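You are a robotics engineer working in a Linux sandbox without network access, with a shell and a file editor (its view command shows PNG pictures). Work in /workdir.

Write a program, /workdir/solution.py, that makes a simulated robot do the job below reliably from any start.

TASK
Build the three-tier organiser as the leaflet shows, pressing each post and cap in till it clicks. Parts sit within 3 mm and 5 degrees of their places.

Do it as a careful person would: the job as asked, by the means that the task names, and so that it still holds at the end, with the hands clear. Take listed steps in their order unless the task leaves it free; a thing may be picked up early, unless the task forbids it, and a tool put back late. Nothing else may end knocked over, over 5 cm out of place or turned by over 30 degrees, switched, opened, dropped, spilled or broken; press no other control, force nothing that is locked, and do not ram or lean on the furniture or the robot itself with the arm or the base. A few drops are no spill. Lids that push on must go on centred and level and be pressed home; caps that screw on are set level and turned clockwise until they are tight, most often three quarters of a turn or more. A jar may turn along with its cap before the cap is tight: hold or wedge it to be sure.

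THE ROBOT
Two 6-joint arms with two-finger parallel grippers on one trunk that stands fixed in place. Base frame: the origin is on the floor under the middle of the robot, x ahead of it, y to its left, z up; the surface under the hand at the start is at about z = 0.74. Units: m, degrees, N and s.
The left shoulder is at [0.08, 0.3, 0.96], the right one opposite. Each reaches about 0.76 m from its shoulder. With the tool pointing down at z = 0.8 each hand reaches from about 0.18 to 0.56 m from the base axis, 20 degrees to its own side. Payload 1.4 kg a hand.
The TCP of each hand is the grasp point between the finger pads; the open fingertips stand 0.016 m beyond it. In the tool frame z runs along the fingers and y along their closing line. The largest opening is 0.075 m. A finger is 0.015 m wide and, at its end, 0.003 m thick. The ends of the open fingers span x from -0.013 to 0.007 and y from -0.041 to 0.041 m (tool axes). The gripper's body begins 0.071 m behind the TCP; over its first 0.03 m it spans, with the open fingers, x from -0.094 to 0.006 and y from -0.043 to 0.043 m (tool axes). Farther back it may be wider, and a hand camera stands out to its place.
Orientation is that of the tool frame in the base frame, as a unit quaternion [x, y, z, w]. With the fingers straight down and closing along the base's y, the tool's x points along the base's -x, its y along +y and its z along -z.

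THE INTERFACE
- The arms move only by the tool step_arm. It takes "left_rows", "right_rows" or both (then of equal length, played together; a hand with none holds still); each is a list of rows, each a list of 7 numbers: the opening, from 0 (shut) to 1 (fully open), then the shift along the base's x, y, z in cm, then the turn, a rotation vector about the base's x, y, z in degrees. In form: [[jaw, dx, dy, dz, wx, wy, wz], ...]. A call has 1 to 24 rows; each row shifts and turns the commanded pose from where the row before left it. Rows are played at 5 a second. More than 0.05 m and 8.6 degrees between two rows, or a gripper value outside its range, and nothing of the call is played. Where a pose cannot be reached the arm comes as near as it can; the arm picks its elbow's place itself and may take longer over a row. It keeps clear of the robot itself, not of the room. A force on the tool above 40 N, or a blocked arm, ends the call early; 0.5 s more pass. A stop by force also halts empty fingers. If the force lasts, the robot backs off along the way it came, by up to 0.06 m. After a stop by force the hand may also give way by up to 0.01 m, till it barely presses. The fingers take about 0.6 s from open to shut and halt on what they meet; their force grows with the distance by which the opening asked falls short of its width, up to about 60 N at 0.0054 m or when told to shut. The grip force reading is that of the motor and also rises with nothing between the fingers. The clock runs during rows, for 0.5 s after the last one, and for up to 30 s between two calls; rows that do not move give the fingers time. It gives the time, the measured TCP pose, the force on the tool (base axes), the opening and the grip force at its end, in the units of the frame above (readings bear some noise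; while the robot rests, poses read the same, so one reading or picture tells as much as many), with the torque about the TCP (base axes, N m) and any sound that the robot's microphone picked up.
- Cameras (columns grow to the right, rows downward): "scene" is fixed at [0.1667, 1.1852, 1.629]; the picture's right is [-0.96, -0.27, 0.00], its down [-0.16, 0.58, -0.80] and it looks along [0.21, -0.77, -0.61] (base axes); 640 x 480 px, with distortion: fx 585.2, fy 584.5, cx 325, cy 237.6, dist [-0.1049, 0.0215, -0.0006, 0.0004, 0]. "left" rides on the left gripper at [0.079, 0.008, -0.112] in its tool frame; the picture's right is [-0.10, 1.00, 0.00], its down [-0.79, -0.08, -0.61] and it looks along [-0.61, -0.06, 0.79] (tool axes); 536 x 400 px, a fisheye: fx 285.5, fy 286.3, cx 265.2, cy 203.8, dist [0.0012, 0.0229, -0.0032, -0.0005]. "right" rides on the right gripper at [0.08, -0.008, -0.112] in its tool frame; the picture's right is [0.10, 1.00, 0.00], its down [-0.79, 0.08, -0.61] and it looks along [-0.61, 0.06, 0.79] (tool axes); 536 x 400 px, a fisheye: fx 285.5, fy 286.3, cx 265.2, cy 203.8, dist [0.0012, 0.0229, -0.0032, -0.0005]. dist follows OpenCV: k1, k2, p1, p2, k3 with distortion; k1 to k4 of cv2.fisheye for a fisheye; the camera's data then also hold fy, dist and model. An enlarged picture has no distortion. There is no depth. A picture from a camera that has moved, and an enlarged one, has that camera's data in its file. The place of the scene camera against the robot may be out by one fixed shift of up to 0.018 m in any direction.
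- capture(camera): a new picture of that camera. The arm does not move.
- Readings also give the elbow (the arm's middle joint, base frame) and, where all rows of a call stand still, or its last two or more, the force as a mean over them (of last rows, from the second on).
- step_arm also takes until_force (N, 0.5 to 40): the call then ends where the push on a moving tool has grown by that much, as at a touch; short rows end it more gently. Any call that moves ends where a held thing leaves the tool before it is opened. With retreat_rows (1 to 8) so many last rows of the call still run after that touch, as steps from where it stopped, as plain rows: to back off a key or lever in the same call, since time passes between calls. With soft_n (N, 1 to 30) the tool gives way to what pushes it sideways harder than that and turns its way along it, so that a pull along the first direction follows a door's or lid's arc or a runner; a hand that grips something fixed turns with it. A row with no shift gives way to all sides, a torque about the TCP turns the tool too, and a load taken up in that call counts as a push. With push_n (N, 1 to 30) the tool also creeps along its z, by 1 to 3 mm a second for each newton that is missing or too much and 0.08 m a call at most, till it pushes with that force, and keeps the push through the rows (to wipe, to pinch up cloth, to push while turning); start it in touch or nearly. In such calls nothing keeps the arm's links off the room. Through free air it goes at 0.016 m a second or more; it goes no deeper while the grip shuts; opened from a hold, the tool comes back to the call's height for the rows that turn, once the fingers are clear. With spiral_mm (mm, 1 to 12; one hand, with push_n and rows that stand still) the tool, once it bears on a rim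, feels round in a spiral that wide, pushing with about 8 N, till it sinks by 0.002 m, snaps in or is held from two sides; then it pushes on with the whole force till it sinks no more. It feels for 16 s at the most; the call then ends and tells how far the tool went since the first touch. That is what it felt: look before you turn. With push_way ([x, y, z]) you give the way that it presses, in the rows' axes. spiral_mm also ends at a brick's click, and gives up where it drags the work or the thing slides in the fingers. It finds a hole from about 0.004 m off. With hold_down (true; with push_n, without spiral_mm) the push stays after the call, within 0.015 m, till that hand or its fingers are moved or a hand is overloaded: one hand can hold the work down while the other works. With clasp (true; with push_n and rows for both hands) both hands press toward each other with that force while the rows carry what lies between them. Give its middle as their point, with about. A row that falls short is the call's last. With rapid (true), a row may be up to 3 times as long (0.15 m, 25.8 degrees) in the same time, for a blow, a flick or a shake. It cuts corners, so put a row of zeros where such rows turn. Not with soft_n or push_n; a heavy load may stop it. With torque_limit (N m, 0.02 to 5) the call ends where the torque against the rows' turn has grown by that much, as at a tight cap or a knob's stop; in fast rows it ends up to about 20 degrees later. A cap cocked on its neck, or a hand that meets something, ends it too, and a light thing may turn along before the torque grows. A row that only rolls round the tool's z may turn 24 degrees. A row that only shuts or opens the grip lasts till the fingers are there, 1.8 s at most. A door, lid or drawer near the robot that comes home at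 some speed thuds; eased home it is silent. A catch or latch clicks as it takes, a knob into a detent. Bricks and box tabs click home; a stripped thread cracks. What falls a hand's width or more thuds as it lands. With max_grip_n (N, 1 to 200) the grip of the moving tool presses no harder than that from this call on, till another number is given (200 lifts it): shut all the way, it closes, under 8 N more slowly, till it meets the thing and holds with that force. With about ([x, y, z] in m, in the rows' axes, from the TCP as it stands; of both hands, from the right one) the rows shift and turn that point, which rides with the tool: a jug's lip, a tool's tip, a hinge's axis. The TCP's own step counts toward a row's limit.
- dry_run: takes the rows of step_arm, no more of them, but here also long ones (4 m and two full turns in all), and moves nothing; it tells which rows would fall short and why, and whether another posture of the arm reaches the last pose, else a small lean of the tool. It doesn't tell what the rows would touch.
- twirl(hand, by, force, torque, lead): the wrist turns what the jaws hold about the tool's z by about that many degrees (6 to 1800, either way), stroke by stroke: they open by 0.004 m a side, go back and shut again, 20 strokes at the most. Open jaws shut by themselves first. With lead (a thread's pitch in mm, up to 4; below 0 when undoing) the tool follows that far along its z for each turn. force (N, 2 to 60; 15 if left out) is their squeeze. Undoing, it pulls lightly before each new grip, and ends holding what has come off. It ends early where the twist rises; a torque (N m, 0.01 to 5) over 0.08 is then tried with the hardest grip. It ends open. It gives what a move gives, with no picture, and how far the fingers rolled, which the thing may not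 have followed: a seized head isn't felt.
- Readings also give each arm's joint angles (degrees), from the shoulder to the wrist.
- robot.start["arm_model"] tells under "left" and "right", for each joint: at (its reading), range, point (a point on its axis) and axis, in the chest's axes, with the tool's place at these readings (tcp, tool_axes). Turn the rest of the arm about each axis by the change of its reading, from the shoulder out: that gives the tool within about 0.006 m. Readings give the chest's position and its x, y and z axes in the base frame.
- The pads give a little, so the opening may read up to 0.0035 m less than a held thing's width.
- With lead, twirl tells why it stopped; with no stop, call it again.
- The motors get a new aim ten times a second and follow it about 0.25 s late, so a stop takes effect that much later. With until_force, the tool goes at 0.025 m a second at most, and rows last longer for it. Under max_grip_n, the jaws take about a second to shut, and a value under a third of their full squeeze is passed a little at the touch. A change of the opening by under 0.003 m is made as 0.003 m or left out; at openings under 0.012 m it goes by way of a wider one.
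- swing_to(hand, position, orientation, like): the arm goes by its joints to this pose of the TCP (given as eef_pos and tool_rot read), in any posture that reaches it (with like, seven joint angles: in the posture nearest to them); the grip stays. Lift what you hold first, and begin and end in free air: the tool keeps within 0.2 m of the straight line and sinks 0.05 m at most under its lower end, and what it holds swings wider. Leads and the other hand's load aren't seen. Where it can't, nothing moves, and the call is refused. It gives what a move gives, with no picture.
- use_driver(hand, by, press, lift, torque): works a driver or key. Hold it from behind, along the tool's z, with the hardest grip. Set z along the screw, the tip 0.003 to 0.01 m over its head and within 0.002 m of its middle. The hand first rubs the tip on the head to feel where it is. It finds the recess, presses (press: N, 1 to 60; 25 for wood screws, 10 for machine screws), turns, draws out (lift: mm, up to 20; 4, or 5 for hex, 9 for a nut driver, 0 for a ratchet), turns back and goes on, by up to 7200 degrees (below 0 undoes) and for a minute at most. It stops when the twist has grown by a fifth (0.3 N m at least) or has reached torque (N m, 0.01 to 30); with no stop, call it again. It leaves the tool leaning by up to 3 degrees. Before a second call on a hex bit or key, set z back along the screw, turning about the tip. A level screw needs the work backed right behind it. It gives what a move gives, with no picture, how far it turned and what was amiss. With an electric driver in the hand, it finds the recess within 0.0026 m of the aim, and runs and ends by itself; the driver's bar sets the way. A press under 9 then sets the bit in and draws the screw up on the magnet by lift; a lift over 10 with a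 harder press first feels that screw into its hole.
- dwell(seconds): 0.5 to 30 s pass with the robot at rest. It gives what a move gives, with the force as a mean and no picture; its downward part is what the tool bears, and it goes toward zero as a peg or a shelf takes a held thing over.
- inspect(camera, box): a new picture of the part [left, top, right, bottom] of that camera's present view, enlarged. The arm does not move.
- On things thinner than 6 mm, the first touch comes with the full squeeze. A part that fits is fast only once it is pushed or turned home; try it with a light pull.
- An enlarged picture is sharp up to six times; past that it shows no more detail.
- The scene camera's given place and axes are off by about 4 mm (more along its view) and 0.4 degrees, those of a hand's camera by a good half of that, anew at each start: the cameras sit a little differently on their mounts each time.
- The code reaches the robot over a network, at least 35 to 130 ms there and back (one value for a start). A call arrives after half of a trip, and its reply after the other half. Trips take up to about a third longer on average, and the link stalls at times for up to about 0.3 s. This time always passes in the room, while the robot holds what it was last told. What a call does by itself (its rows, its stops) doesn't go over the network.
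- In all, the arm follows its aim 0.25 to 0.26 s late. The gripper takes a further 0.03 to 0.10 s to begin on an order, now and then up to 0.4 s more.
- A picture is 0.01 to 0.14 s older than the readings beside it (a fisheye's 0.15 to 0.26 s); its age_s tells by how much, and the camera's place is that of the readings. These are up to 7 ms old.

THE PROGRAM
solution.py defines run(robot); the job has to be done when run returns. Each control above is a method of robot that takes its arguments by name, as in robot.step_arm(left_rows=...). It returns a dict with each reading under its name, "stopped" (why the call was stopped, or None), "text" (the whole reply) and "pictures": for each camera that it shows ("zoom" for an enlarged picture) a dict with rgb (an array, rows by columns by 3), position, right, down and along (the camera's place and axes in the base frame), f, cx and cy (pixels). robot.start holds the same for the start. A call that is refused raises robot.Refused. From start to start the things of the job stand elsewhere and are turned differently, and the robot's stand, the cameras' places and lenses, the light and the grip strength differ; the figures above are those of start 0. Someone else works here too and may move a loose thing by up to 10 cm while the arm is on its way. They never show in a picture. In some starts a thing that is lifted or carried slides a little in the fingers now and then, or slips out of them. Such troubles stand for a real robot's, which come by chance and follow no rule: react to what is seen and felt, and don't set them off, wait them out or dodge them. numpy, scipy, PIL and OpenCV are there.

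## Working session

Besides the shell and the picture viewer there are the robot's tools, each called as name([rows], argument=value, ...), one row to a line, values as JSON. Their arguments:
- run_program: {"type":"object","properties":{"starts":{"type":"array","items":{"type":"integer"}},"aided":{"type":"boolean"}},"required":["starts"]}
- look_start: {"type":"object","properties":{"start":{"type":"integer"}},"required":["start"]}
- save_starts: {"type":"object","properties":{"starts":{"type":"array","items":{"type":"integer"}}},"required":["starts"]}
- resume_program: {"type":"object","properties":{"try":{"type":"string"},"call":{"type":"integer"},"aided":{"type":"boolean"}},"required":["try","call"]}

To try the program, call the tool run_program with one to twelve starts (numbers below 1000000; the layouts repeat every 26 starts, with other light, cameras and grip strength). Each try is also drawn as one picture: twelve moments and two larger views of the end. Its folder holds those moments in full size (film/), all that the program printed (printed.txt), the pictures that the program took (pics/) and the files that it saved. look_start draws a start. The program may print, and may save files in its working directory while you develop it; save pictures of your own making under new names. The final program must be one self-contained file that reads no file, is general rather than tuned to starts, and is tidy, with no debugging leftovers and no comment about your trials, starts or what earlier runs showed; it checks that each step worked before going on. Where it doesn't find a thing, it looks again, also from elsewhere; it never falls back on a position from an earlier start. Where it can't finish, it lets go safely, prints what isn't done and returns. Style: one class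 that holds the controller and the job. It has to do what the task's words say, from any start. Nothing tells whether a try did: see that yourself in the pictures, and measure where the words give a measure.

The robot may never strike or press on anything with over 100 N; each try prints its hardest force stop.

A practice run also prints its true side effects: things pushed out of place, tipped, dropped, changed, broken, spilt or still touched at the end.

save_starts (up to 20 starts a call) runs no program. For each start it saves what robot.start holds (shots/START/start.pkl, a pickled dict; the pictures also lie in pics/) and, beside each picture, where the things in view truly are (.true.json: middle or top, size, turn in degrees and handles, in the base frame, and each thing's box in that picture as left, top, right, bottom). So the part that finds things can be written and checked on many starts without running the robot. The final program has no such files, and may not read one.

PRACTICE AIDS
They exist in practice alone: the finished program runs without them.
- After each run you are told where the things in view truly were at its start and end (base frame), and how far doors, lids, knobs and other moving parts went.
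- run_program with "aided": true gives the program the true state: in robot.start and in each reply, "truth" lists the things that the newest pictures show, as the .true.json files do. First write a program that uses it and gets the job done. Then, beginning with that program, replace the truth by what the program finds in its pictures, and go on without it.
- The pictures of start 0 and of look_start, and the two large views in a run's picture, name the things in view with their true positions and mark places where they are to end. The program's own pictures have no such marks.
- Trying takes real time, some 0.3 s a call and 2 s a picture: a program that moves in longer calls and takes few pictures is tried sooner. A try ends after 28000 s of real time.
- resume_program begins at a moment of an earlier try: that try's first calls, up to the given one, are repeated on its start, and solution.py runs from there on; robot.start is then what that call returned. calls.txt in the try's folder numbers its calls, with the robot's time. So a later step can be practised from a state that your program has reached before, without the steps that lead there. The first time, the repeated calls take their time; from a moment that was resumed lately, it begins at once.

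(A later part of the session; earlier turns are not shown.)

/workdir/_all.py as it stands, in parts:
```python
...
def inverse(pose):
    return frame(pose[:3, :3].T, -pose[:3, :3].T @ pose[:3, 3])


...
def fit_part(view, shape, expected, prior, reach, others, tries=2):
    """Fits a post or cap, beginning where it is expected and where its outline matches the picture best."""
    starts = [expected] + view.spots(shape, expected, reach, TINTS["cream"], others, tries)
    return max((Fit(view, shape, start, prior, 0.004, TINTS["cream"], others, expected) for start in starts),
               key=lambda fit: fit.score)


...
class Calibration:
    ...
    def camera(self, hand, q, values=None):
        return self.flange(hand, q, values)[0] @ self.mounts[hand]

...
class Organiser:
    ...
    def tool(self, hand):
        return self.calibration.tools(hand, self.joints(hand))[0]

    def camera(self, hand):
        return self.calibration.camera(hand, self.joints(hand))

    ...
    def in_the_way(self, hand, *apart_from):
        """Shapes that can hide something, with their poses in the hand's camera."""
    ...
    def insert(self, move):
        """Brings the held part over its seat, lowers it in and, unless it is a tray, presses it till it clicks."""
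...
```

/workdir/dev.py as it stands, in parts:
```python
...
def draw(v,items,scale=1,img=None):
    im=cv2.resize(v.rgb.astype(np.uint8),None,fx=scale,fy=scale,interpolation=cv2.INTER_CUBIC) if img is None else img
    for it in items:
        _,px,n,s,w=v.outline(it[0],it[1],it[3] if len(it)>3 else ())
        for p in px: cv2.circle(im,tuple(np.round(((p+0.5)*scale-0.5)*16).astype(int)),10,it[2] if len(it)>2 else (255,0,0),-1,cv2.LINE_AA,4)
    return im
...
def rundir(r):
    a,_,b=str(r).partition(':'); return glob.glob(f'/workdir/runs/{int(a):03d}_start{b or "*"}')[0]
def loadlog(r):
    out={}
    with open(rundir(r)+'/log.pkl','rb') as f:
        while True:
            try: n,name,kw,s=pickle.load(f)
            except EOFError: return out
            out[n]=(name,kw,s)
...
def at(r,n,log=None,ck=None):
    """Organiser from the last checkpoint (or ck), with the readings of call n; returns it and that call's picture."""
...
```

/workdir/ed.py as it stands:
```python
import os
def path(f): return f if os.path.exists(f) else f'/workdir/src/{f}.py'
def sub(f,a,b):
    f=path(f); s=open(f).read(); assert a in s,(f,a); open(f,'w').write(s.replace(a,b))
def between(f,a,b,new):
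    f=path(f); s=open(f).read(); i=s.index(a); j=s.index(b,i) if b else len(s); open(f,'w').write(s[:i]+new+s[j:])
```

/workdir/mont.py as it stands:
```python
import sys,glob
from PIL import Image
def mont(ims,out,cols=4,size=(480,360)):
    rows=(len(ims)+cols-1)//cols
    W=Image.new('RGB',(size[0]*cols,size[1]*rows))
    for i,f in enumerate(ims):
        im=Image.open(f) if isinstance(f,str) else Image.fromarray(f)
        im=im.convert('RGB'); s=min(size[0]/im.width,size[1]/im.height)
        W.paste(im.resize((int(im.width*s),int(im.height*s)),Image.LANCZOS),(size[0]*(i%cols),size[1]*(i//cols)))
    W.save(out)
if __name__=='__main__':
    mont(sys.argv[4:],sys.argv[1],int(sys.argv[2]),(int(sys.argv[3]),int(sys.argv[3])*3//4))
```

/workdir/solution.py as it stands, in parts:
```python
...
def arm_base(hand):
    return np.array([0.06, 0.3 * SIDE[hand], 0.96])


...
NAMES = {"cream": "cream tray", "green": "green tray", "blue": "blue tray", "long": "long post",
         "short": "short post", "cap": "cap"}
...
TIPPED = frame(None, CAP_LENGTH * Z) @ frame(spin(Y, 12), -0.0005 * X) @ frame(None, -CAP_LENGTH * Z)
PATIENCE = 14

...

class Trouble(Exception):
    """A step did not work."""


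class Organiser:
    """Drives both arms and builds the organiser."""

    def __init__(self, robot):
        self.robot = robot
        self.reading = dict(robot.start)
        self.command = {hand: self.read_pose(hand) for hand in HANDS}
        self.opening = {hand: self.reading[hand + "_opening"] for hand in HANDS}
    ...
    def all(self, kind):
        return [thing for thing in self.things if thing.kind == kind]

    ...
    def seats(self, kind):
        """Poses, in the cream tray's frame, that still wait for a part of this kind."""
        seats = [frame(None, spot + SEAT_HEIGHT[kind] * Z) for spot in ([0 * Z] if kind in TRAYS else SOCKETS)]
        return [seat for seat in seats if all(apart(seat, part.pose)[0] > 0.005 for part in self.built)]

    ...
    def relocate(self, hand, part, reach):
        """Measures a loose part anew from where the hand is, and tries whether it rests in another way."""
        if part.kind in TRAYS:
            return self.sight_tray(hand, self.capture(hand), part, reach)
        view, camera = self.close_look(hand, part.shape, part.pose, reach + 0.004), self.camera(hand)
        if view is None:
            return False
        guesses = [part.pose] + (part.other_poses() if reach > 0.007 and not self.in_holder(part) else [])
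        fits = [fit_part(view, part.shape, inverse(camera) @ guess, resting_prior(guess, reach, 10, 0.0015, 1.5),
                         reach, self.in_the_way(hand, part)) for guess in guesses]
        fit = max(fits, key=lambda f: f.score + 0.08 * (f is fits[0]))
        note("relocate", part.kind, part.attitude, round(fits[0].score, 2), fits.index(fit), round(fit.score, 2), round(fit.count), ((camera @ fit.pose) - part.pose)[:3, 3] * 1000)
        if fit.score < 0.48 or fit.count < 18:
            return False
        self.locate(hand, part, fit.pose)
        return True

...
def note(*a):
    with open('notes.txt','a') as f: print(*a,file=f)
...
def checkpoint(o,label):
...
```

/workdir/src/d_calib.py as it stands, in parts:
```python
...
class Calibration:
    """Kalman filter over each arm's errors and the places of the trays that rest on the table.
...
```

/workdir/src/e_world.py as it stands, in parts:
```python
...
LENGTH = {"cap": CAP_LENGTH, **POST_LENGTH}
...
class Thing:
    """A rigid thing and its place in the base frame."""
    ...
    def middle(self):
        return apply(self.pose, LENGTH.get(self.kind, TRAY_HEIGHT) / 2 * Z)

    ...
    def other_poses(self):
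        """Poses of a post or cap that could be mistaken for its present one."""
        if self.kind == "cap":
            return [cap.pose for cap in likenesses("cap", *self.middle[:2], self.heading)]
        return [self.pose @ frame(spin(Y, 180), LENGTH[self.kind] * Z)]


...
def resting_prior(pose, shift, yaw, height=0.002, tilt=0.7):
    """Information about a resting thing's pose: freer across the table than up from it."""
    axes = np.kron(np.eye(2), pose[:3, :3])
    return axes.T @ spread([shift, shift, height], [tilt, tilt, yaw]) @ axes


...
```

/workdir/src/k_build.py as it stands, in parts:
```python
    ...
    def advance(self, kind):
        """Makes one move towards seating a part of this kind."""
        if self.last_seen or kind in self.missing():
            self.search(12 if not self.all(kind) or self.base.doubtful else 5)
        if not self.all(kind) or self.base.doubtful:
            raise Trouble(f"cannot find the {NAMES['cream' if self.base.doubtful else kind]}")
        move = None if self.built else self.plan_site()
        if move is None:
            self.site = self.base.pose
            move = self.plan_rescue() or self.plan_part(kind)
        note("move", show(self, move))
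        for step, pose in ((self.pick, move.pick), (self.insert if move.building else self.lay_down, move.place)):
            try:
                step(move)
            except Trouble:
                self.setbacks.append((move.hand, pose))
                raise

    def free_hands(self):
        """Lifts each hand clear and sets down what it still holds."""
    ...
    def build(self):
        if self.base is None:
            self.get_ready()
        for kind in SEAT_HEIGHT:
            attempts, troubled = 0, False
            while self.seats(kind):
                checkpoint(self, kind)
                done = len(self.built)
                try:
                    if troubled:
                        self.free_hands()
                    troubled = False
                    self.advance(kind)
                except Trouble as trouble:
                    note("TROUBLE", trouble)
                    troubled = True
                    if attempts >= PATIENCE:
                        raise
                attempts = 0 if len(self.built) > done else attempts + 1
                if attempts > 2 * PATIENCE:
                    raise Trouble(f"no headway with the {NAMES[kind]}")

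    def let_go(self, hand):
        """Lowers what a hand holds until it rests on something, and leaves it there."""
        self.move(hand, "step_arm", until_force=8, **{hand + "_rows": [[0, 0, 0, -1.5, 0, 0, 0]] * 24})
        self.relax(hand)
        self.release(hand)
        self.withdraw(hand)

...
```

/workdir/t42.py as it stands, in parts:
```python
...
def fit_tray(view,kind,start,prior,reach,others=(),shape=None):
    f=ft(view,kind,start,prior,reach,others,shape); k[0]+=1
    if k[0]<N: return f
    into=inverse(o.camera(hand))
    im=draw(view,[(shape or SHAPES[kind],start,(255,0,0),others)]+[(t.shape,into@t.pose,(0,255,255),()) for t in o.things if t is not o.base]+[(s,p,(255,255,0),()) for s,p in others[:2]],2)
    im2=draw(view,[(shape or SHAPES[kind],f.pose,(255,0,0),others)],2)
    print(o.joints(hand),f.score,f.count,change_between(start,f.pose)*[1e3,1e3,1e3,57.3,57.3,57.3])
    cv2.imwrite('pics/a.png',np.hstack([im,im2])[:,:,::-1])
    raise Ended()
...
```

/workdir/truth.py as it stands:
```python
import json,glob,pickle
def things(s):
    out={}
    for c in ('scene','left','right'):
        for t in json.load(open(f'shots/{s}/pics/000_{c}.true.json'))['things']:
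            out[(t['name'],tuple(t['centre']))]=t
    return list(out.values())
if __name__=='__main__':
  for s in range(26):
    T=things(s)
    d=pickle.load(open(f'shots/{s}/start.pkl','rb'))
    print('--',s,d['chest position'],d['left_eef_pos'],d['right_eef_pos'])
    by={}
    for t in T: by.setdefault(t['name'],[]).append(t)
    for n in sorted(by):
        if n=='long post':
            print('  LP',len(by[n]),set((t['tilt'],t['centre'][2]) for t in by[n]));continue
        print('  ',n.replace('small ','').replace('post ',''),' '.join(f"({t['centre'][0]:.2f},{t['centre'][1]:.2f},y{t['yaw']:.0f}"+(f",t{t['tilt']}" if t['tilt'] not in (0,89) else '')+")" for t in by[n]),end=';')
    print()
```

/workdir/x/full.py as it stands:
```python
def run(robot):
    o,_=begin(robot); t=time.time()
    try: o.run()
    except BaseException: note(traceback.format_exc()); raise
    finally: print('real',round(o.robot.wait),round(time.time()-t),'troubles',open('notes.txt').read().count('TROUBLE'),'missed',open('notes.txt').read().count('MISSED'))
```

```bash
cd /workdir && python3 - <<'E'
from ed import *
between('d_calib','    ARM_MEAN = ','\n    def __init__','''    ARM_MEAN = np.r_[0.0, 0.5, [0.0] * 5, 0.9, 0.0, 4.1, 5.8, [0.0] * 5, -0.015, [0.0] * 7]
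    ARM_SIGMA = np.r_[0.7, 1.0, 1.0, 2.5, 2.0, 3.0, 0.0, 1.0, 1.0, 2.0, 3.0, 2.0,
                      0.006, 0.005, 0.005, 0.006, 0.008, 0.006, [0.003] * 3, [0.005] * 3]
''')
E
sed -n 14,32p src/d_calib.py; python3 -c "
from dev import *
print(Calibration.ARM_MEAN.reshape(4,6)*[[1],[1],[1000],[1000]])"
grep -n "" runs/029_start66/notes.txt | grep -n "TROUBLE\|MISSED\|move\|REMARK\|relocate short" | cut -d: -f2- | cut -c1-200 | sed -n 8,70p
```

```text
    """Kalman filter over each arm's errors and the places of the trays that rest on the table.

    An arm has joint offsets (6), sag under the hand's weight (6), and a shift and turn of its base (6)
    and of its camera (6); a tray has x, y and yaw.
    """

    ARM_MEAN = np.r_[0.0, 0.5, [0.0] * 5, 0.9, 0.0, 4.1, 5.8, [0.0] * 5, -0.015, [0.0] * 7]
    ARM_SIGMA = np.r_[0.7, 1.0, 1.0, 2.5, 2.0, 3.0, 0.0, 1.0, 1.0, 2.0, 3.0, 2.0,
                      0.006, 0.005, 0.005, 0.006, 0.008, 0.006, [0.003] * 3, [0.005] * 3]

    def __init__(self, mounts):
        self.mounts = mounts
        self.finger_shift = {hand: np.zeros(3) for hand in HANDS}
        self.slots = {"left": np.arange(24), "right": np.arange(24, 48)}
        self.slots.update({kind: np.arange(48, 51) + 3 * i for i, kind in enumerate(TRAYS)})
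        self.state = np.r_[self.ARM_MEAN, self.ARM_MEAN, np.zeros(9)]
        self.covariance = np.diag(np.r_[self.ARM_SIGMA, self.ARM_SIGMA, np.ones(9)] ** 2)

    def errors(self, hand, values=None):
[[  0.    0.5   0.    0.    0.    0. ]
 [  0.    0.9   0.    4.1   5.8   0. ]
 [  0.    0.    0.    0.  -15.    0. ]
 [  0.    0.    0.    0.    0.    0. ]]
67:relocate short lying 0.7 0 0.7 108 [ 1.8  -3.23 -0.34]
68:relocate short lying 0.7 0 0.7 107 [-0.12 -0.26  0.12]
73:relocate short lying 0.75 0 0.75 117 [ 3.17 -5.81 -1.75]
75:move shift cream left cost 0.9 beta 12 pick [ 15.  63.  59.  53.  80. 108.] place [23. 59. 65. 65. 87. 19.]
84:move BUILD long left cost 1.0 beta 48 pick [ 32.  55.  82.  66. 135. -62.] place [ 9. 50. 86. 70. 50. 48.]
99:move BUILD long left cost 1.1 beta 48 pick [-33.  53.  84.  59.  47.  65.] place [ 4. 59. 67. 67. 46. 67.]
114:move BUILD long left cost 1.1 beta 48 pick [-26.  53.  85.  59.  47.  62.] place [31. 56. 73. 56. 43. 78.]
129:move BUILD long left cost 1.1 beta -52 pick [ -6.  24. 143. -35.  66. -25.] place [ 40.  40. 106. -21.  87.  -5.]
145:move BUILD green left cost 1.6 beta -24 pick [ -7.  67.  50.  38.  89. -11.] place [ 51.  41.  70.  52. 110.  44.]
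158:move BUILD short left cost 1.9 beta 48 pick [ 12.  64.  62.  26. 124.  44.] place [  5.  29. 100.  66.  46.  66.]
159:relocate short lying 0.76 0 0.76 116 [-1.64  0.46  0.41]
160:relocate short lying 0.77 0 0.77 112 [0.45 0.57 0.22]
174:move BUILD short right cost 2.4 beta 54 pick [  6.  44.  98.  17.  60. -56.] place [ 66.  35.  92.  65. 141. -66.]
175:relocate short lying 0.76 0 0.76 118 [-1.71 -3.2  -0.8 ]
176:relocate short lying 0.74 0 0.74 114 [-0.26  0.19 -0.39]
190:move BUILD short right cost 3.6 beta -68 pick [  8.  71.  48.  68. 107. -51.] place [ 26.  12. 135. -38.  73.  -3.]
191:relocate short lying 0.78 0 0.78 130 [8.33 4.12 0.98]
192:relocate short lying 0.8 0 0.8 137 [3.07 1.44 0.82]
206:move shift short left cost 9.1 beta -90 pick [21. 79. 41. 13. 85. 80.] place [ -4.  46. 103.  -3. 109. 109.]
207:relocate short lying 0.78 0 0.78 130 [-0.35 -0.39 -3.52]
208:relocate short lying 0.8 0 0.8 134 [ 0.7  -0.2   0.55]
210:TROUBLE the fingers did not get round the short post
212:move shift short right cost 10.6 beta -128 pick [ 22.  77.  35.  26.  72. -32.] place [ 24.  74.  39.  46.  49. -89.]
213:relocate short lying 0.58 0 0.58 90 [12.79  9.93  6.55]
214:TROUBLE the right arm cannot follow that line
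216:move shift short left cost 7.3 beta 60 pick [  21.   79.   40.   18.   57. -101.] place [10. 56. 74. 19. 86.  5.]
217:relocate short lying 0.46 1 0.56 78 [28.47 56.81 -2.63]
218:TROUBLE the short post has moved
220:move shift short right cost 9.8 beta 54 pick [ 21.  76.  37.  25.  71. -33.] place [  8.  46.  93.  24.  56. -79.]
221:relocate short lying 0.53 0 0.53 82 [ 8.97 12.9   6.27]
222:TROUBLE the right arm cannot follow that line
224:move shift short left cost 8.8 beta 105 pick [ 15.  81.  51. -15.  66.  78.] place [-33.  68.  56.  39.  65.  55.]
225:relocate short lying 0.54 1 0.8 138 [-48.23 -81.34 -11.14]
226:TROUBLE the short post has moved
228:move shift short right cost 17.8 beta -128 pick [ 22.  79.  32.  28.  72. -32.] place [ 16.  47.  92.  22. 128.  84.]
229:relocate short lying 0.54 0 0.54 85 [12.42 13.7   8.36]
230:TROUBLE the short post has moved
232:move shift short left cost 9.9 beta 60 pick [  20.   80.   39.   18.   56. -100.] place [ 3. 60. 66. 22. 88.  7.]
233:relocate short lying 0.46 1 0.57 78 [26.62 53.49 -3.31]
234:TROUBLE the short post has moved
236:move shift short left cost 11.8 beta 90 pick [21. 79. 40. 13. 87. 80.] place [-26.  70.  50.  39.  74.  49.]
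237:relocate short lying 0.55 1 0.79 141 [-37.8  -67.25  -3.17]
238:TROUBLE the short post has moved
240:move shift short right cost 15.8 beta -135 pick [22. 67. 60.  3. 82. -4.] place [  -1.   66.   57.   69.   46. -109.]
241:relocate short lying 0.8 0 0.8 126 [ 0.42  3.74 -1.04]
242:relocate short lying 0.81 0 0.81 126 [ 0.47  0.02 -0.4 ]
247:relocate short lying 0.21 0 0.21 33 [-7.75 -2.01 -0.16]
248:TROUBLE the short post is not where it was
252:move shift short right cost 6.6 beta 90 pick [ 8. 55. 75. 47. 89. 87.] place [  8.  63.  58.  55.  92. -69.]
253:relocate short lying 0.78 0 0.78 137 [ 0.64 -1.32 -1.75]
254:relocate short lying 0.79 0 0.79 138 [-0.04  0.25 -0.54]
259:relocate short lying 0.78 0 0.78 137 [ 0.46  1.27 -2.28]
261:move BUILD short right cost 3.5 beta -60 pick [-12.  62.  69.  45.  62.  92.] place [ 42.  32.  95. -11.  72.  -6.]
262:relocate short lying 0.81 0 0.81 142 [-5.86 -5.23 -2.82]
263:relocate short lying 0.81 0 0.81 142 [-0.22 -0.   -0.65]
277:move shift blue right cost 3.9 beta -24 pick [17. 71. 40. 40. 93.  9.] place [18. 45. 92. 16. 97. 19.]
279:TROUBLE the right arm cannot follow that line
281:move shift blue right cost 4.3 beta -41 pick [ -8.  66.  54.  35.  55. -54.] place [  3.  40. 109. -14.  82.  -7.]
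290:move BUILD blue right cost 1.3 beta -24 pick [  4.  60.  62.  33. 103.  34.] place [ 39.  23.  78.  56. 105.  40.]
302:MISSED
310:move BUILD cap right cost 1.1 beta -24 pick [ 30.  19. 136.  -3.  91.   6.] place [39. 10. 90. 52. 87. -1.]
326:move BUILD cap left cost 1.1 beta -24 pick [-1. 44. 95. 16. 92. -4.] place [24. 25. 71. 58. 90. -7.]
341:move BUILD cap left cost 1.1 beta -12 pick [-13.  23. 128.  15.  91.  -7.] place [31. 15. 84. 68. 92. -0.]
```

```bash
cd /workdir && sed -n 205,260p runs/029_start66/notes.txt | cut -c1-200; SRC=old/src_029 python3 - <<'E'
from dev import *
log=loadlog('29:66')
cks=sorted(glob.glob(rundir('29:66')+'/ck_*.pkl')); print([c[-8:-4] for c in cks])
E
```

```text
[ck 450 t=679] short
move shift short left cost 9.1 beta -90 pick [21. 79. 41. 13. 85. 80.] place [ -4.  46. 103.  -3. 109. 109.]
relocate short lying 0.78 0 0.78 130 [-0.35 -0.39 -3.52]
relocate short lying 0.8 0 0.8 134 [ 0.7  -0.2   0.55]
settled [ 6.45 -3.24 13.12]
TROUBLE the fingers did not get round the short post
[ck 465 t=714] short
move shift short right cost 10.6 beta -128 pick [ 22.  77.  35.  26.  72. -32.] place [ 24.  74.  39.  46.  49. -89.]
relocate short lying 0.58 0 0.58 90 [12.79  9.93  6.55]
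TROUBLE the right arm cannot follow that line
[ck 474 t=740] short
move shift short left cost 7.3 beta 60 pick [  21.   79.   40.   18.   57. -101.] place [10. 56. 74. 19. 86.  5.]
relocate short lying 0.46 1 0.56 78 [28.47 56.81 -2.63]
TROUBLE the short post has moved
[ck 480 t=770] short
move shift short right cost 9.8 beta 54 pick [ 21.  76.  37.  25.  71. -33.] place [  8.  46.  93.  24.  56. -79.]
relocate short lying 0.53 0 0.53 82 [ 8.97 12.9   6.27]
TROUBLE the right arm cannot follow that line
[ck 486 t=794] short
move shift short left cost 8.8 beta 105 pick [ 15.  81.  51. -15.  66.  78.] place [-33.  68.  56.  39.  65.  55.]
relocate short lying 0.54 1 0.8 138 [-48.23 -81.34 -11.14]
TROUBLE the short post has moved
[ck 492 t=838] short
move shift short right cost 17.8 beta -128 pick [ 22.  79.  32.  28.  72. -32.] place [ 16.  47.  92.  22. 128.  84.]
relocate short lying 0.54 0 0.54 85 [12.42 13.7   8.36]
TROUBLE the short post has moved
[ck 498 t=859] short
move shift short left cost 9.9 beta 60 pick [  20.   80.   39.   18.   56. -100.] place [ 3. 60. 66. 22. 88.  7.]
relocate short lying 0.46 1 0.57 78 [26.62 53.49 -3.31]
TROUBLE the short post has moved
[ck 504 t=892] short
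move shift short left cost 11.8 beta 90 pick [21. 79. 40. 13. 87. 80.] place [-26.  70.  50.  39.  74.  49.]
relocate short lying 0.55 1 0.79 141 [-37.8  -67.25  -3.17]
TROUBLE the short post has moved
[ck 508 t=912] short
move shift short right cost 15.8 beta -135 pick [22. 67. 60.  3. 82. -4.] place [  -1.   66.   57.   69.   46. -109.]
relocate short lying 0.8 0 0.8 126 [ 0.42  3.74 -1.04]
relocate short lying 0.81 0 0.81 126 [ 0.47  0.02 -0.4 ]
settled [-0.3   0.09 -0.12]
width 0.0173 58.6
load short 0.35 33 [-4.33  0.89  2.27] [-0.6   2.58 -0.34]
load short 0.4 39 [-3.49  0.31  1.78] [0.25 6.46 0.51]
relocate short lying 0.21 0 0.21 33 [-7.75 -2.01 -0.16]
TROUBLE the short post is not where it was
[ck 538 t=964] short
search ['short'] right [ 22.11   8.18 102.83  78.93 116.97 -80.67]
sight blue 0.73 326 [-3.91 -1.56 -0.4 ]
move shift short right cost 6.6 beta 90 pick [ 8. 55. 75. 47. 89. 87.] place [  8.  63.  58.  55.  92. -69.]
relocate short lying 0.78 0 0.78 137 [ 0.64 -1.32 -1.75]
relocate short lying 0.79 0 0.79 138 [-0.04  0.25 -0.54]
settled [1.15 0.05 0.55]
width 0.0173 57.9
load short 0.64 82 [-0.13  0.04 -0.17] [-0.02  0.02  0.2 ]
load short 0.7 90 [ 0.02 -0.01 -0.09] [ 0.   -0.24 -0.  ]
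relocate short lying 0.78 0 0.78 137 [ 0.46  1.27 -2.28]
[ck 567 t=1039] short
['0068', '0092', '0115', '0141', '0167', '0190', '0222', '0252', '0285', '0318', '0351', '0383', '0416', '0450', '0465', '0474', '0480', '0486', '0492', '0498', '0504', '0508', '0538', '0567', '0601', '0604', '0630', '0677', '0710', '0746', '0779']
```

```bash
cd /workdir && cat > t53.py <<'E'
# overlays of the chosen relocate fit from several checkpoints: t53.py RUN:START ck...
from dev import *
import dev
ims=[]; r=sys.argv[1]
fp=dev.fit_part
for n in map(int,sys.argv[2:]):
    log=loadlog(r); k=min(i for i in log if i>n and log[i][0]=='inspect')
    o,v=at(r,k,log); hand=log[k][1]['camera']; cam=o.camera(hand)
    part=min([t for t in o.things if t.kind in LENGTH],key=lambda t:np.linalg.norm(t.middle-o.tool(hand)[:3,3]))
    oth=o.in_the_way(hand,part)
    fits=[fp(v,part.shape,inverse(cam)@g,resting_prior(g,0.014,10,0.0015,1.5),0.014,oth) for g in [part.pose]+part.other_poses()[:1]]
    f=max(fits,key=lambda f:f.score+0.08*(f is fits[0]))
    im=draw(v,[(part.shape,inverse(cam)@part.pose,(0,255,0),oth),(part.shape,f.pose,(255,0,0),oth)],1); cv2.putText(im,f'{k} {hand} {fits[0].score:.2f} {fits[1].score:.2f}',(5,30),0,0.8,(255,255,0),2); ims.append(im)
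    print(k,hand,part.middle.round(3),round(part.heading),Thing(part.kind,cam@f.pose).middle.round(3),round(Thing(part.kind,cam@f.pose).heading))
mont(ims,'pics/a.png',min(len(ims),4),(440,440))
E
SRC=old/src_029 python3 t53.py 29:66 450 465 474 480 486 492 498 504; python3 - <<'E'
import sys; sys.path.insert(0,'/workdir')
from truth import things
for t in things(14): print(t['name'],t['centre'],t['yaw'],t.get('tilt'))
E
```

```text
456 left [ 0.66 -0.03  0.75] 60 [ 0.66 -0.03  0.74] 60
474 right [ 0.66 -0.03  0.75] 60 [ 0.67 -0.01  0.75] 62
480 left [ 0.67 -0.01  0.75] 62 [ 0.66 -0.03  0.75] -119
486 right [ 0.66 -0.03  0.75] -119 [ 0.67 -0.01  0.75] 62
492 left [ 0.67 -0.02  0.75] -118 [ 0.66 -0.03  0.75] -116
498 right [ 0.66 -0.03  0.74] 60 [ 0.67 -0.01  0.75] 62
504 left [ 0.68 -0.01  0.75] 62 [ 0.66 -0.03  0.75] 59
508 left [ 0.66 -0.03  0.75] -119 [ 0.66 -0.03  0.75] 61
small cream tray [0.651, 0.117, 0.759] 7.0 0
small green tray [0.662, 0.468, 0.755] 90.0 0
small blue tray [0.677, -0.214, 0.755] -79.0 0
long post [0.465, 0.384, 0.8] -96.0 0
long post [0.46, 0.336, 0.8] -96.0 0
long post [0.455, 0.289, 0.8] -96.0 0
long post [0.451, 0.241, 0.8] -96.0 0
short post [0.504, -0.035, 0.75] -91.0 89
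short post [0.674, -0.019, 0.75] -119.0 89
short post [0.529, -0.315, 0.75] -116.0 89
short post [0.424, -0.028, 0.75] 153.0 89
post cap [0.361, 0.377, 0.753] -77.0 0
post cap [0.481, 0.152, 0.753] -80.0 0
post cap [0.36, -0.139, 0.753] -125.0 0
post cap [0.497, 0.072, 0.753] -115.0 0
post holder [0.43, -0.22, 0.75] -90.0 0
```

View /workdir/pics/a.png

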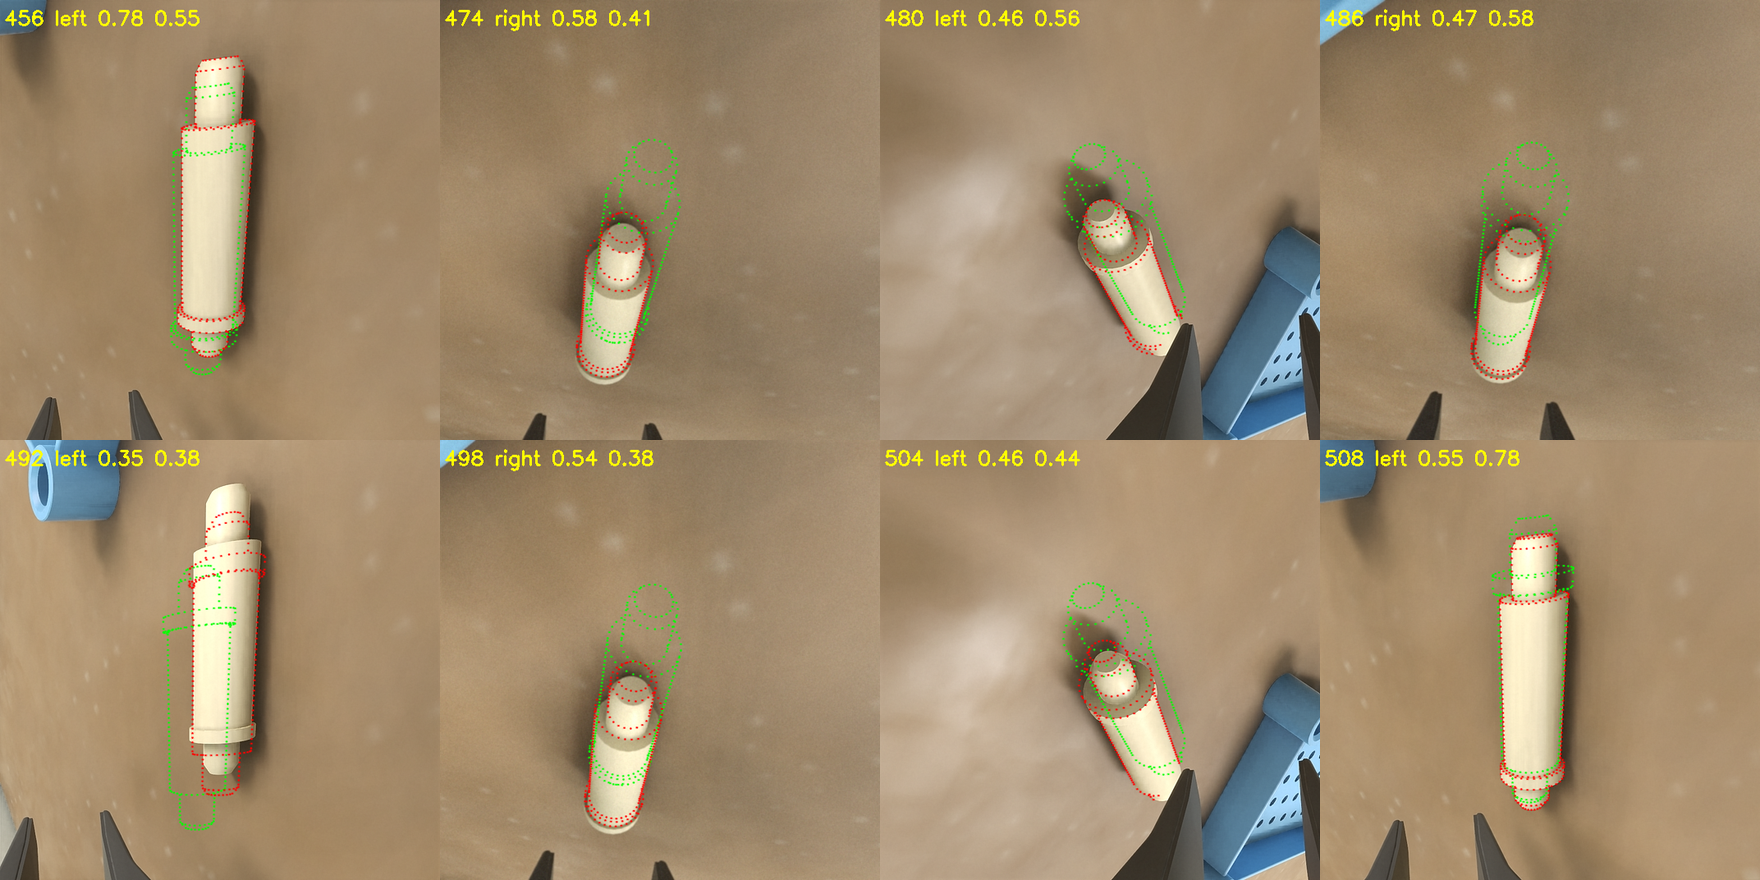

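```bash
cd /workdir && cat t31.py; SRC=old/src_029 python3 t31.py 29:66 left 454 467 | cut -c1-220; grep -n "" runs/029_start66/notes.txt | sed -n 1,66p | grep sight | cut -c1-100
```

```text
# joint readings and commanded joints per call: t31.py RUN:START hand from to
from dev import *
r,hand,a,b=sys.argv[1],sys.argv[2],int(sys.argv[3]),int(sys.argv[4]); log=loadlog(r)
s=log[min(log)][2]; P=lambda s: frame(Rotation.from_quat(s[hand+'_tool_rot']).as_matrix(),s[hand+'_eef_pos']); c=P(s)
for n,(name,kw,s) in log.items():
    if name!='step_arm' or hand+'_rows' not in kw: continue
    for row in kw[hand+'_rows']: c=frame(turn(np.radians(row[4:]))@c[:3,:3],c[:3,3]+np.array(row[1:4])/100)
    if a<=n<=b:
        extra=[l for l in s['text'].split('\n') if not l.startswith(('left_','right_','chest','clock','left joints','right joints','stops so')) and l.strip()]
        print(n,len(kw[hand+'_rows']),s['clock'],'q',np.delete(s[hand+'_joint angles'],2),'lead',(arm_solve(hand,c)[0]-np.delete(s[hand+'_joint angles'],2)).round(1),'F',s[hand+'_force'],round(s[hand+'_opening']*1000,1),*[e[:100] for e in extra])
    if s['stopped']: c=P(s)
454 24 703.1 q [ 0.9 50.9 59.8 36.1 86.9 37.5] lead [  0.7   0.6 -21.    9.7  -0.1   0.1] F [-9.8, 0.5, -0.3] 21.4
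455 12 706.0 q [20.5 73.  42.1 18.1 85.3 79.2] lead [  1.6   4.3 -28.3  16.5   7.8   0.2] F [-10.1, 4.3, 1.1] 21.4
457 3 707.5 q [20.6 74.4 43.4 15.6 85.8 79.8] lead [  1.7   0.2 -20.   13.    8.5  -0. ] F [-2.7, 0.8, 0.9] 21.4
458 2 708.4 q [20.5 74.3 43.4 14.7 85.1 79.5] lead [  1.4   2.7 -26.8  16.3   7.6  -0.4] F [2.9, -1.4, -0.3] 21.4
460 3 709.7 q [20.9 75.5 43.2 14.3 86.6 79.8] lead [  1.7  -0.3 -18.9  12.    8.6  -0.1] F [-3.5, 1.7, 0.3] 21.4
461 2 710.6 q [20.8 76.8 43.2 13.4 86.1 79.8] lead [  1.4  -3.2 -13.3   9.1   7.9  -0.2] F [-6.4, 2.2, 2.9] 21.4
462 2 711.6 q [20.8 77.4 42.8 11.5 86.3 79.8] lead [  1.5  -3.7 -10.6   8.4   8.6  -0.4] F [-9.8, 3.3, 3.8] 21.1
463 2 712.5 q [20.9 77.9 42.7 10.2 86.2 79.8] lead [ 1.4 -4.5 -8.5  8.8  8.3 -0.3] F [-6.5, 2.1, 3.8] 21.1
464 2 713.5 q [21.  77.9 42.7 10.1 86.2 79.9] lead [ 1.4 -4.5 -8.4  9.1  8.2 -0.4] F [-2.9, 1.8, 3.9] 21.1
465 2 714.4 q [21.  78.1 42.4 10.2 86.4 80. ] lead [ 1.5 -4.6 -8.4  9.2  8.7 -0.5] F [-4.1, 2.8, 3.3] 21.1
466 3 715.6 q [21.  77.8 41.9 11.6 86.3 80.1] lead [  1.5  -0.  -23.8  15.1   8.3  -0.5] F [-1.4, 0.9, -1.1] 21.4
467 7 717.5 q [20.6 73.3 42.  15.9 86.3 80.2] lead [  1.3   2.3 -28.2  17.5   8.3  -0.5] F [-3.6, 0.8, -1.5] 21.4
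2:sight blue 0.32 237 [-0.02 11.98  9.06]
3:sight blue 0.46 300 [-11.39 -12.83  25.24]
4:sight blue 0.73 570 [ -6.2  -10.15  15.02]
5:sight cream 0.77 531 [-17.31  -6.23   2.36]
6:sight blue 0.68 526 [-8.74 -3.55 -1.49]
7:sight cream 0.48 345 [-2.56  4.18  1.57]
8:sight cream 0.19 132 [-0.84 -7.06 12.72]
9:sight cream 0.17 130 [0.02 7.13 6.41]
10:sight blue 0.61 419 [-0.8   4.54 -2.25]
11:sight cream 0.13 78 [-4.55 -4.67  0.34]
12:sight blue 0.33 235 [-4.91 -4.71  2.13]
13:sight cream 0.12 92 [-4.96  2.86  0.88]
14:sight blue 0.38 262 [-4.7  -5.98 -3.34]
15:sight blue 0.3 204 [ 3.83 -5.75 -2.48]
16:sight cream 0.17 130 [-16.07  18.03  -1.26]
18:sight cream 0.76 549 [1.4  8.72 0.44]
19:sight green 0.68 468 [ 4.63 -0.31  0.24]
20:sight cream 0.8 615 [-0.57  1.59 -1.92]
21:sight blue 0.36 176 [ 7.11 18.73 -3.06]
22:sight cream 0.81 623 [ 0.64 -0.34  1.84]
23:sight blue 0.75 456 [ 1.04 -0.55 -0.05]
24:sight cream 0.78 582 [-1.8   1.25  1.1 ]
25:sight cream 0.2 152 [ 6.79 -0.14  3.8 ]
26:sight cream 0.67 484 [-0.16  0.59 -0.24]
27:sight green 0.38 261 [ 1.77  0.73 -0.71]
28:sight green 0.26 173 [-24.68  -9.33  -5.26]
29:sight green 0.76 566 [ 0.71  2.5  -0.27]
30:sight cream 0.72 456 [0.44 0.44 0.34]
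31:sight green 0.36 262 [-0.19 -0.12  0.73]
32:sight green 0.31 228 [12.08 -7.83 -0.  ]
33:sight green 0.26 192 [27.87 -3.41  0.06]
34:sight cream 0.16 83 [6.85 3.79 2.83]
35:sight cream 0.2 117 [ -2.83 -27.58  -1.36]
36:sight green 0.24 167 [22.56 24.22  2.53]
```

```bash
cd /workdir && cat runs/02[5-9]_*/notes.txt | grep TROUBLE | sed 's/TROUBLE //' | sort | uniq -c | sort -rn; grep -l "left the fingers\|held up" runs/02[5-9]_*/notes.txt; cat runs/02[5-9]_*/notes.txt | grep REMARK | sed 's/REMARK [0-9]* //; s/[0-9.]\+/N/g' | cut -c1-110 | sort | uniq -c | sort -rn | head -20; grep -n "" runs/029_start54/notes.txt | grep -B8 -A3 "TROUBLE\|MISSED" | cut -c1-170
```

```text
     29 the cap is not where it was
     23 cannot find the cap
     21 the organiser is not where it was
     15 cannot find the short post
     14 there is no room to put the long post down
     11 there is no way to take a short post
      8 the blue tray does not go into its seat
      7 the short post is not where it was
      7 the right arm cannot follow that line
      6 the fingers did not get round the short post
      5 the short post has moved
      3 the left arm cannot follow that line
      2 the long post does not go into its seat
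      1 there is no way to take a cap
      1 there is no room to put the green tray down
      1 there is no room to put the blue tray down
      1 the right arm stopped: stopped in row 6 (right hand): the held thing left the tool; the commanded pose is now the measured one
      1 the right arm stopped: stopped in row 5 (right hand): the held thing left the tool; the commanded pose is now the measured one
      1 the right arm stopped: stopped in row 2 (right hand): the force on the tool passed its limit at 40 N (the readings are from after the stop); the commanded pose is now the measured one
      1 the right arm stopped: stopped in row 16 (right hand): the force on the tool passed its limit at 40 N (the readings are from after the stop); the commanded pose is now the measured one
      1 the left arm was held up (stopped in row 7 (left hand): the held thing left the tool; the commanded pose is now the measured one)
      1 the fingers did not shut on the short post
      1 the cream tray is not where it was
      1 the blue tray is not where it was
runs/028_start47/notes.txt
     41 stops so far: N, the hardest at N N
      2 stopped in row N (right hand): the held thing left the tool; the commanded pose is now the measured one
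      2 REMARK recalibrating right
      1 the right forearm leant on something, up to N N stops so far: N, the hardest at N N stopped in row N (right ha
      1 the right forearm leant on something, up to N N
      1 stops so far: N, the hardest at N N stopped in row N (right hand): the force on the tool passed its limit at N
      1 stopped in row N (right hand): the arm was blocked; the commanded pose is now the measured one
      1 stopped in row N (left hand): the held thing left the tool; the commanded pose is now the measured one
      1 right hand out of reach, approached as far as the arm can: row N (row N: joint N at its end (N is at the shoul
      1 heard: thud
80:width 0.0174 59.1
81:load long 0.55 48 [ 0.89 -0.25  0.24] [-0.28  0.4   0.44]
82:load long 0.63 59 [ 0.02  0.39 -0.01] [ 0.44 -0.16 -0.68]
83:sight cream 0.62 176 [ 1.1   6.01 -2.9 ]
84:load long 0.64 57 [ 0.01 -0.04 -0.1 ] [-0.01  0.1   0.03]
85:sight cream 0.66 223 [-0.36  0.    1.13]
86:entry [ 0.42  0.49 17.19]
87:height [9.79] [2.88 2.65]
88:MISSED
89:load long 0.62 55 [-0.01  0.05  0.05] [ 0.01 -0.01 -0.03]
90:sight cream 0.61 166 [ 2.47  0.92 -0.58]
91:load long 0.66 58 [-0.   -0.04 -0.01] [-0.01 -0.07  0.02]
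--
186:9.0 p [445.1 -56.7 925.6] F [ 1.   1.5 11.4]
187:13.0 p [445.  -56.6 923.8] F [ 0.8 -0.1 14.6] heard: snap
188:[ck 427 t=640] short
189:move shift short left cost 9.3 beta -90 pick [13. 82. 44.  3. 74. 78.] place [  5.  44. 108.  -5. 102. 107.]
190:relocate short lying 0.78 0 0.78 130 [-0.48 -0.74 -1.97]
191:relocate short lying 0.79 0 0.79 132 [-0.61 -0.29 -0.2 ]
192:settled [-0.73  0.56 -0.82]
193:width 0.0 45.7
194:TROUBLE the fingers did not shut on the short post
195:[ck 443 t=677] short
196:TROUBLE there is no way to take a short post
197:[ck 446 t=681] short
198:search ['short'] left [ 33.29  30.36  75.64  52.56  89.79 -59.16]
199:sight cream 0.68 429 [-0.49 -0.55 -0.3 ]
--
201:move shift short right cost 10.4 beta -135 pick [ 24.  82.  33.  16.  82. -17.] place [ 19.  61.  70.  24.  48. -54.]
202:relocate short lying 0.79 0 0.79 124 [ 0.7   3.46 -1.84]
203:relocate short lying 0.8 0 0.8 125 [1.4  1.02 0.08]
204:settled [ 0.47  0.34 -0.37]
205:width 0.0174 58.9
206:load short 0.42 43 [-4.14  0.4  -3.44] [-0.23  6.17 -0.25]
207:load short 0.42 43 [ 1.96  0.51 -0.22] [1.06 5.76 0.84]
208:relocate short lying 0.18 0 0.18 28 [-0.    2.65  0.67]
209:TROUBLE the short post is not where it was
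210:[ck 480 t=746] short
211:search ['short'] right [ 30.26  39.84  47.48  78.9   96.97 -45.63]
212:sight cream 0.61 560 [1.79 0.8  0.92]
```

```bash
cd /workdir && cat > t54.py <<'E'
from dev import *
r='29:66'; log=loadlog(r)
for n in (450,465,474,480,486,492,498,504):
    k=min(i for i in log if i>n and log[i][0]=='inspect')
    o,v=at(r,k,log); hand=log[k][1]['camera']; cam=o.camera(hand)
    part=min([t for t in o.things if t.kind in LENGTH],key=lambda t:np.linalg.norm(t.middle-o.tool(hand)[:3,3]))
    oth=o.in_the_way(hand,part); line=f'{k} {hand} head {part.heading:.0f}: '
    for h in (0.0015,0.004,0.008):
        fits=[fit_part(v,part.shape,inverse(cam)@g,resting_prior(g,0.014,10,h,1.5),0.014,oth) for g in [part.pose]+part.other_poses()[:1]]
        f=max(fits,key=lambda f:f.score)
        t=Thing(part.kind,cam@f.pose)
        line+=f' | {fits[0].score:.2f} {fits[1].score:.2f} {(t.middle*1000).round()} {t.heading:.0f}'
    print(line)
E
SRC=old/src_029 python3 t54.py
```

```text
456 left head 60:  | 0.78 0.55 [658. -29. 745.] 60 | 0.79 0.54 [658. -30. 745.] 60 | 0.79 0.54 [658. -30. 745.] 60
474 right head 60:  | 0.58 0.41 [671. -12. 753.] 62 | 0.63 0.45 [671. -12. 754.] 62 | 0.62 0.48 [671. -12. 754.] 62
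480 left head 62:  | 0.46 0.56 [661. -33. 747.] -119 | 0.46 0.57 [660. -35. 746.] -120 | 0.46 0.57 [660. -35. 746.] -120
486 right head -119:  | 0.47 0.58 [670. -12. 752.] 62 | 0.47 0.61 [670. -13. 753.] 62 | 0.48 0.63 [670. -12. 754.] 62
492 left head -118:  | 0.35 0.38 [663. -25. 746.] 59 | 0.34 0.42 [663. -26. 746.] 61 | 0.35 0.47 [662. -28. 746.] 60
498 right head 60:  | 0.54 0.38 [671. -12. 753.] 62 | 0.58 0.46 [670. -13. 754.] 62 | 0.56 0.50 [670. -14. 755.] 62
504 left head 62:  | 0.46 0.44 [662. -32. 748.] 59 | 0.48 0.46 [662. -32. 748.] 59 | 0.48 0.46 [662. -32. 748.] 59
508 left head -119:  | 0.55 0.78 [664. -27. 747.] 61 | 0.55 0.79 [664. -27. 747.] 61 | 0.55 0.79 [664. -27. 747.] 61
```

```bash
cd /workdir && python3 - <<'E'
from ed import *
sub('j_handle','''        fits = [fit_part(view, part.shape, inverse(camera) @ guess, resting_prior(guess, reach, 10, 0.0015, 1.5),
                         reach, self.in_the_way(hand, part)) for guess in guesses]
        fit = max(fits, key=lambda f: f.score + 0.08 * (f is fits[0]))
''','''        height = np.interp(np.linalg.norm((part.middle - arm_base(hand))[:2]), [0.5, 0.7], [0.0015, 0.004])
        fits = [fit_part(view, part.shape, inverse(camera) @ guess, resting_prior(guess, reach, 10, height, 1.5),
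                         reach, self.in_the_way(hand, part)) for guess in guesses]
        fit = max(fits, key=lambda f: max(f.score + 0.08, 0.62) if f is fits[0] else f.score)
''')
sub('k_build','''        if not self.all(kind) or self.base.doubtful:
            raise Trouble(f"cannot find the {NAMES['cream' if self.base.doubtful else kind]}")
''','''        if not self.all(kind) or self.base.doubtful:
            raise Lost(f"cannot find the {NAMES['cream' if self.base.doubtful else kind]}")
''')
sub('f_control','''class Trouble(Exception):
    """A step did not work."""
''','''class Trouble(Exception):
    """A step did not work; weight is how much patience that uses up."""

    weight = 1


class Lost(Trouble):
    """A whole round of looking has not found a part."""

    weight = 4
''')
between('k_build','            attempts, troubled = 0, False','    def let_go','''            attempts, troubled = 0, False
            while self.seats(kind):
                checkpoint(self, kind)
                done, weight = len(self.built), 1
                try:
                    if troubled:
                        self.free_hands()
                    troubled = False
                    self.advance(kind)
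                except Trouble as trouble:
                    note("TROUBLE", trouble)
                    troubled, weight = True, trouble.weight
                    if attempts >= PATIENCE:
                        raise
                attempts = 0 if len(self.built) > done else attempts + weight
                if attempts > 2 * PATIENCE:
                    raise Trouble(f"no headway with the {NAMES[kind]}")

''')
sub('f_control','PATIENCE = 14','PATIENCE = 18')
E
sed -n '/def build/,/def let_go/p' src/k_build.py; cat build.py; cat st.sh; python3 build.py x/full.py; python3 -m pyflakes solution.py 2>&1 | head; echo /workdir/runs/029_start53/ck_0637.pkl > resume.txt
```

```text
    def build(self):
        if self.base is None:
            self.get_ready()
        for kind in SEAT_HEIGHT:
            attempts, troubled = 0, False
            while self.seats(kind):
                checkpoint(self, kind)
                done, weight = len(self.built), 1
                try:
                    if troubled:
                        self.free_hands()
                    troubled = False
                    self.advance(kind)
                except Trouble as trouble:
                    note("TROUBLE", trouble)
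                    troubled, weight = True, trouble.weight
                    if attempts >= PATIENCE:
                        raise
                attempts = 0 if len(self.built) > done else attempts + weight
                if attempts > 2 * PATIENCE:
                    raise Trouble(f"no headway with the {NAMES[kind]}")

    def let_go(self, hand):
import glob,sys,re
s=''.join(open(f).read() for f in sorted(glob.glob('/workdir/src/*.py')))
if len(sys.argv)>1: s+=open('/workdir/devtail.py').read()+'\n'+open(sys.argv[1]).read()
else: s=re.sub(r'(?m)^ +(note|status|audit|checkpoint|remark)\(.*\n','',s)
open('/workdir/solution.py','w').write(s); compile(s,'solution.py','exec')
#!/bin/bash
# st.sh RUN : troubles per start
for d in /workdir/runs/$(printf %03d $1)_start*; do echo "${d##*start}: $(grep -E '^(TROUBLE|MISSED|REMARK [a-z]|gone|Traceback)' $d/notes.txt | cut -c1-90 | sed 's/TROUBLE //' | sort | uniq -c | tr -s ' ' | tr '\n' ';') searches $(grep -c ^search $d/notes.txt) moves $(grep -c ^move $d/notes.txt)"; done
python3.13: No module named pyflakes
```

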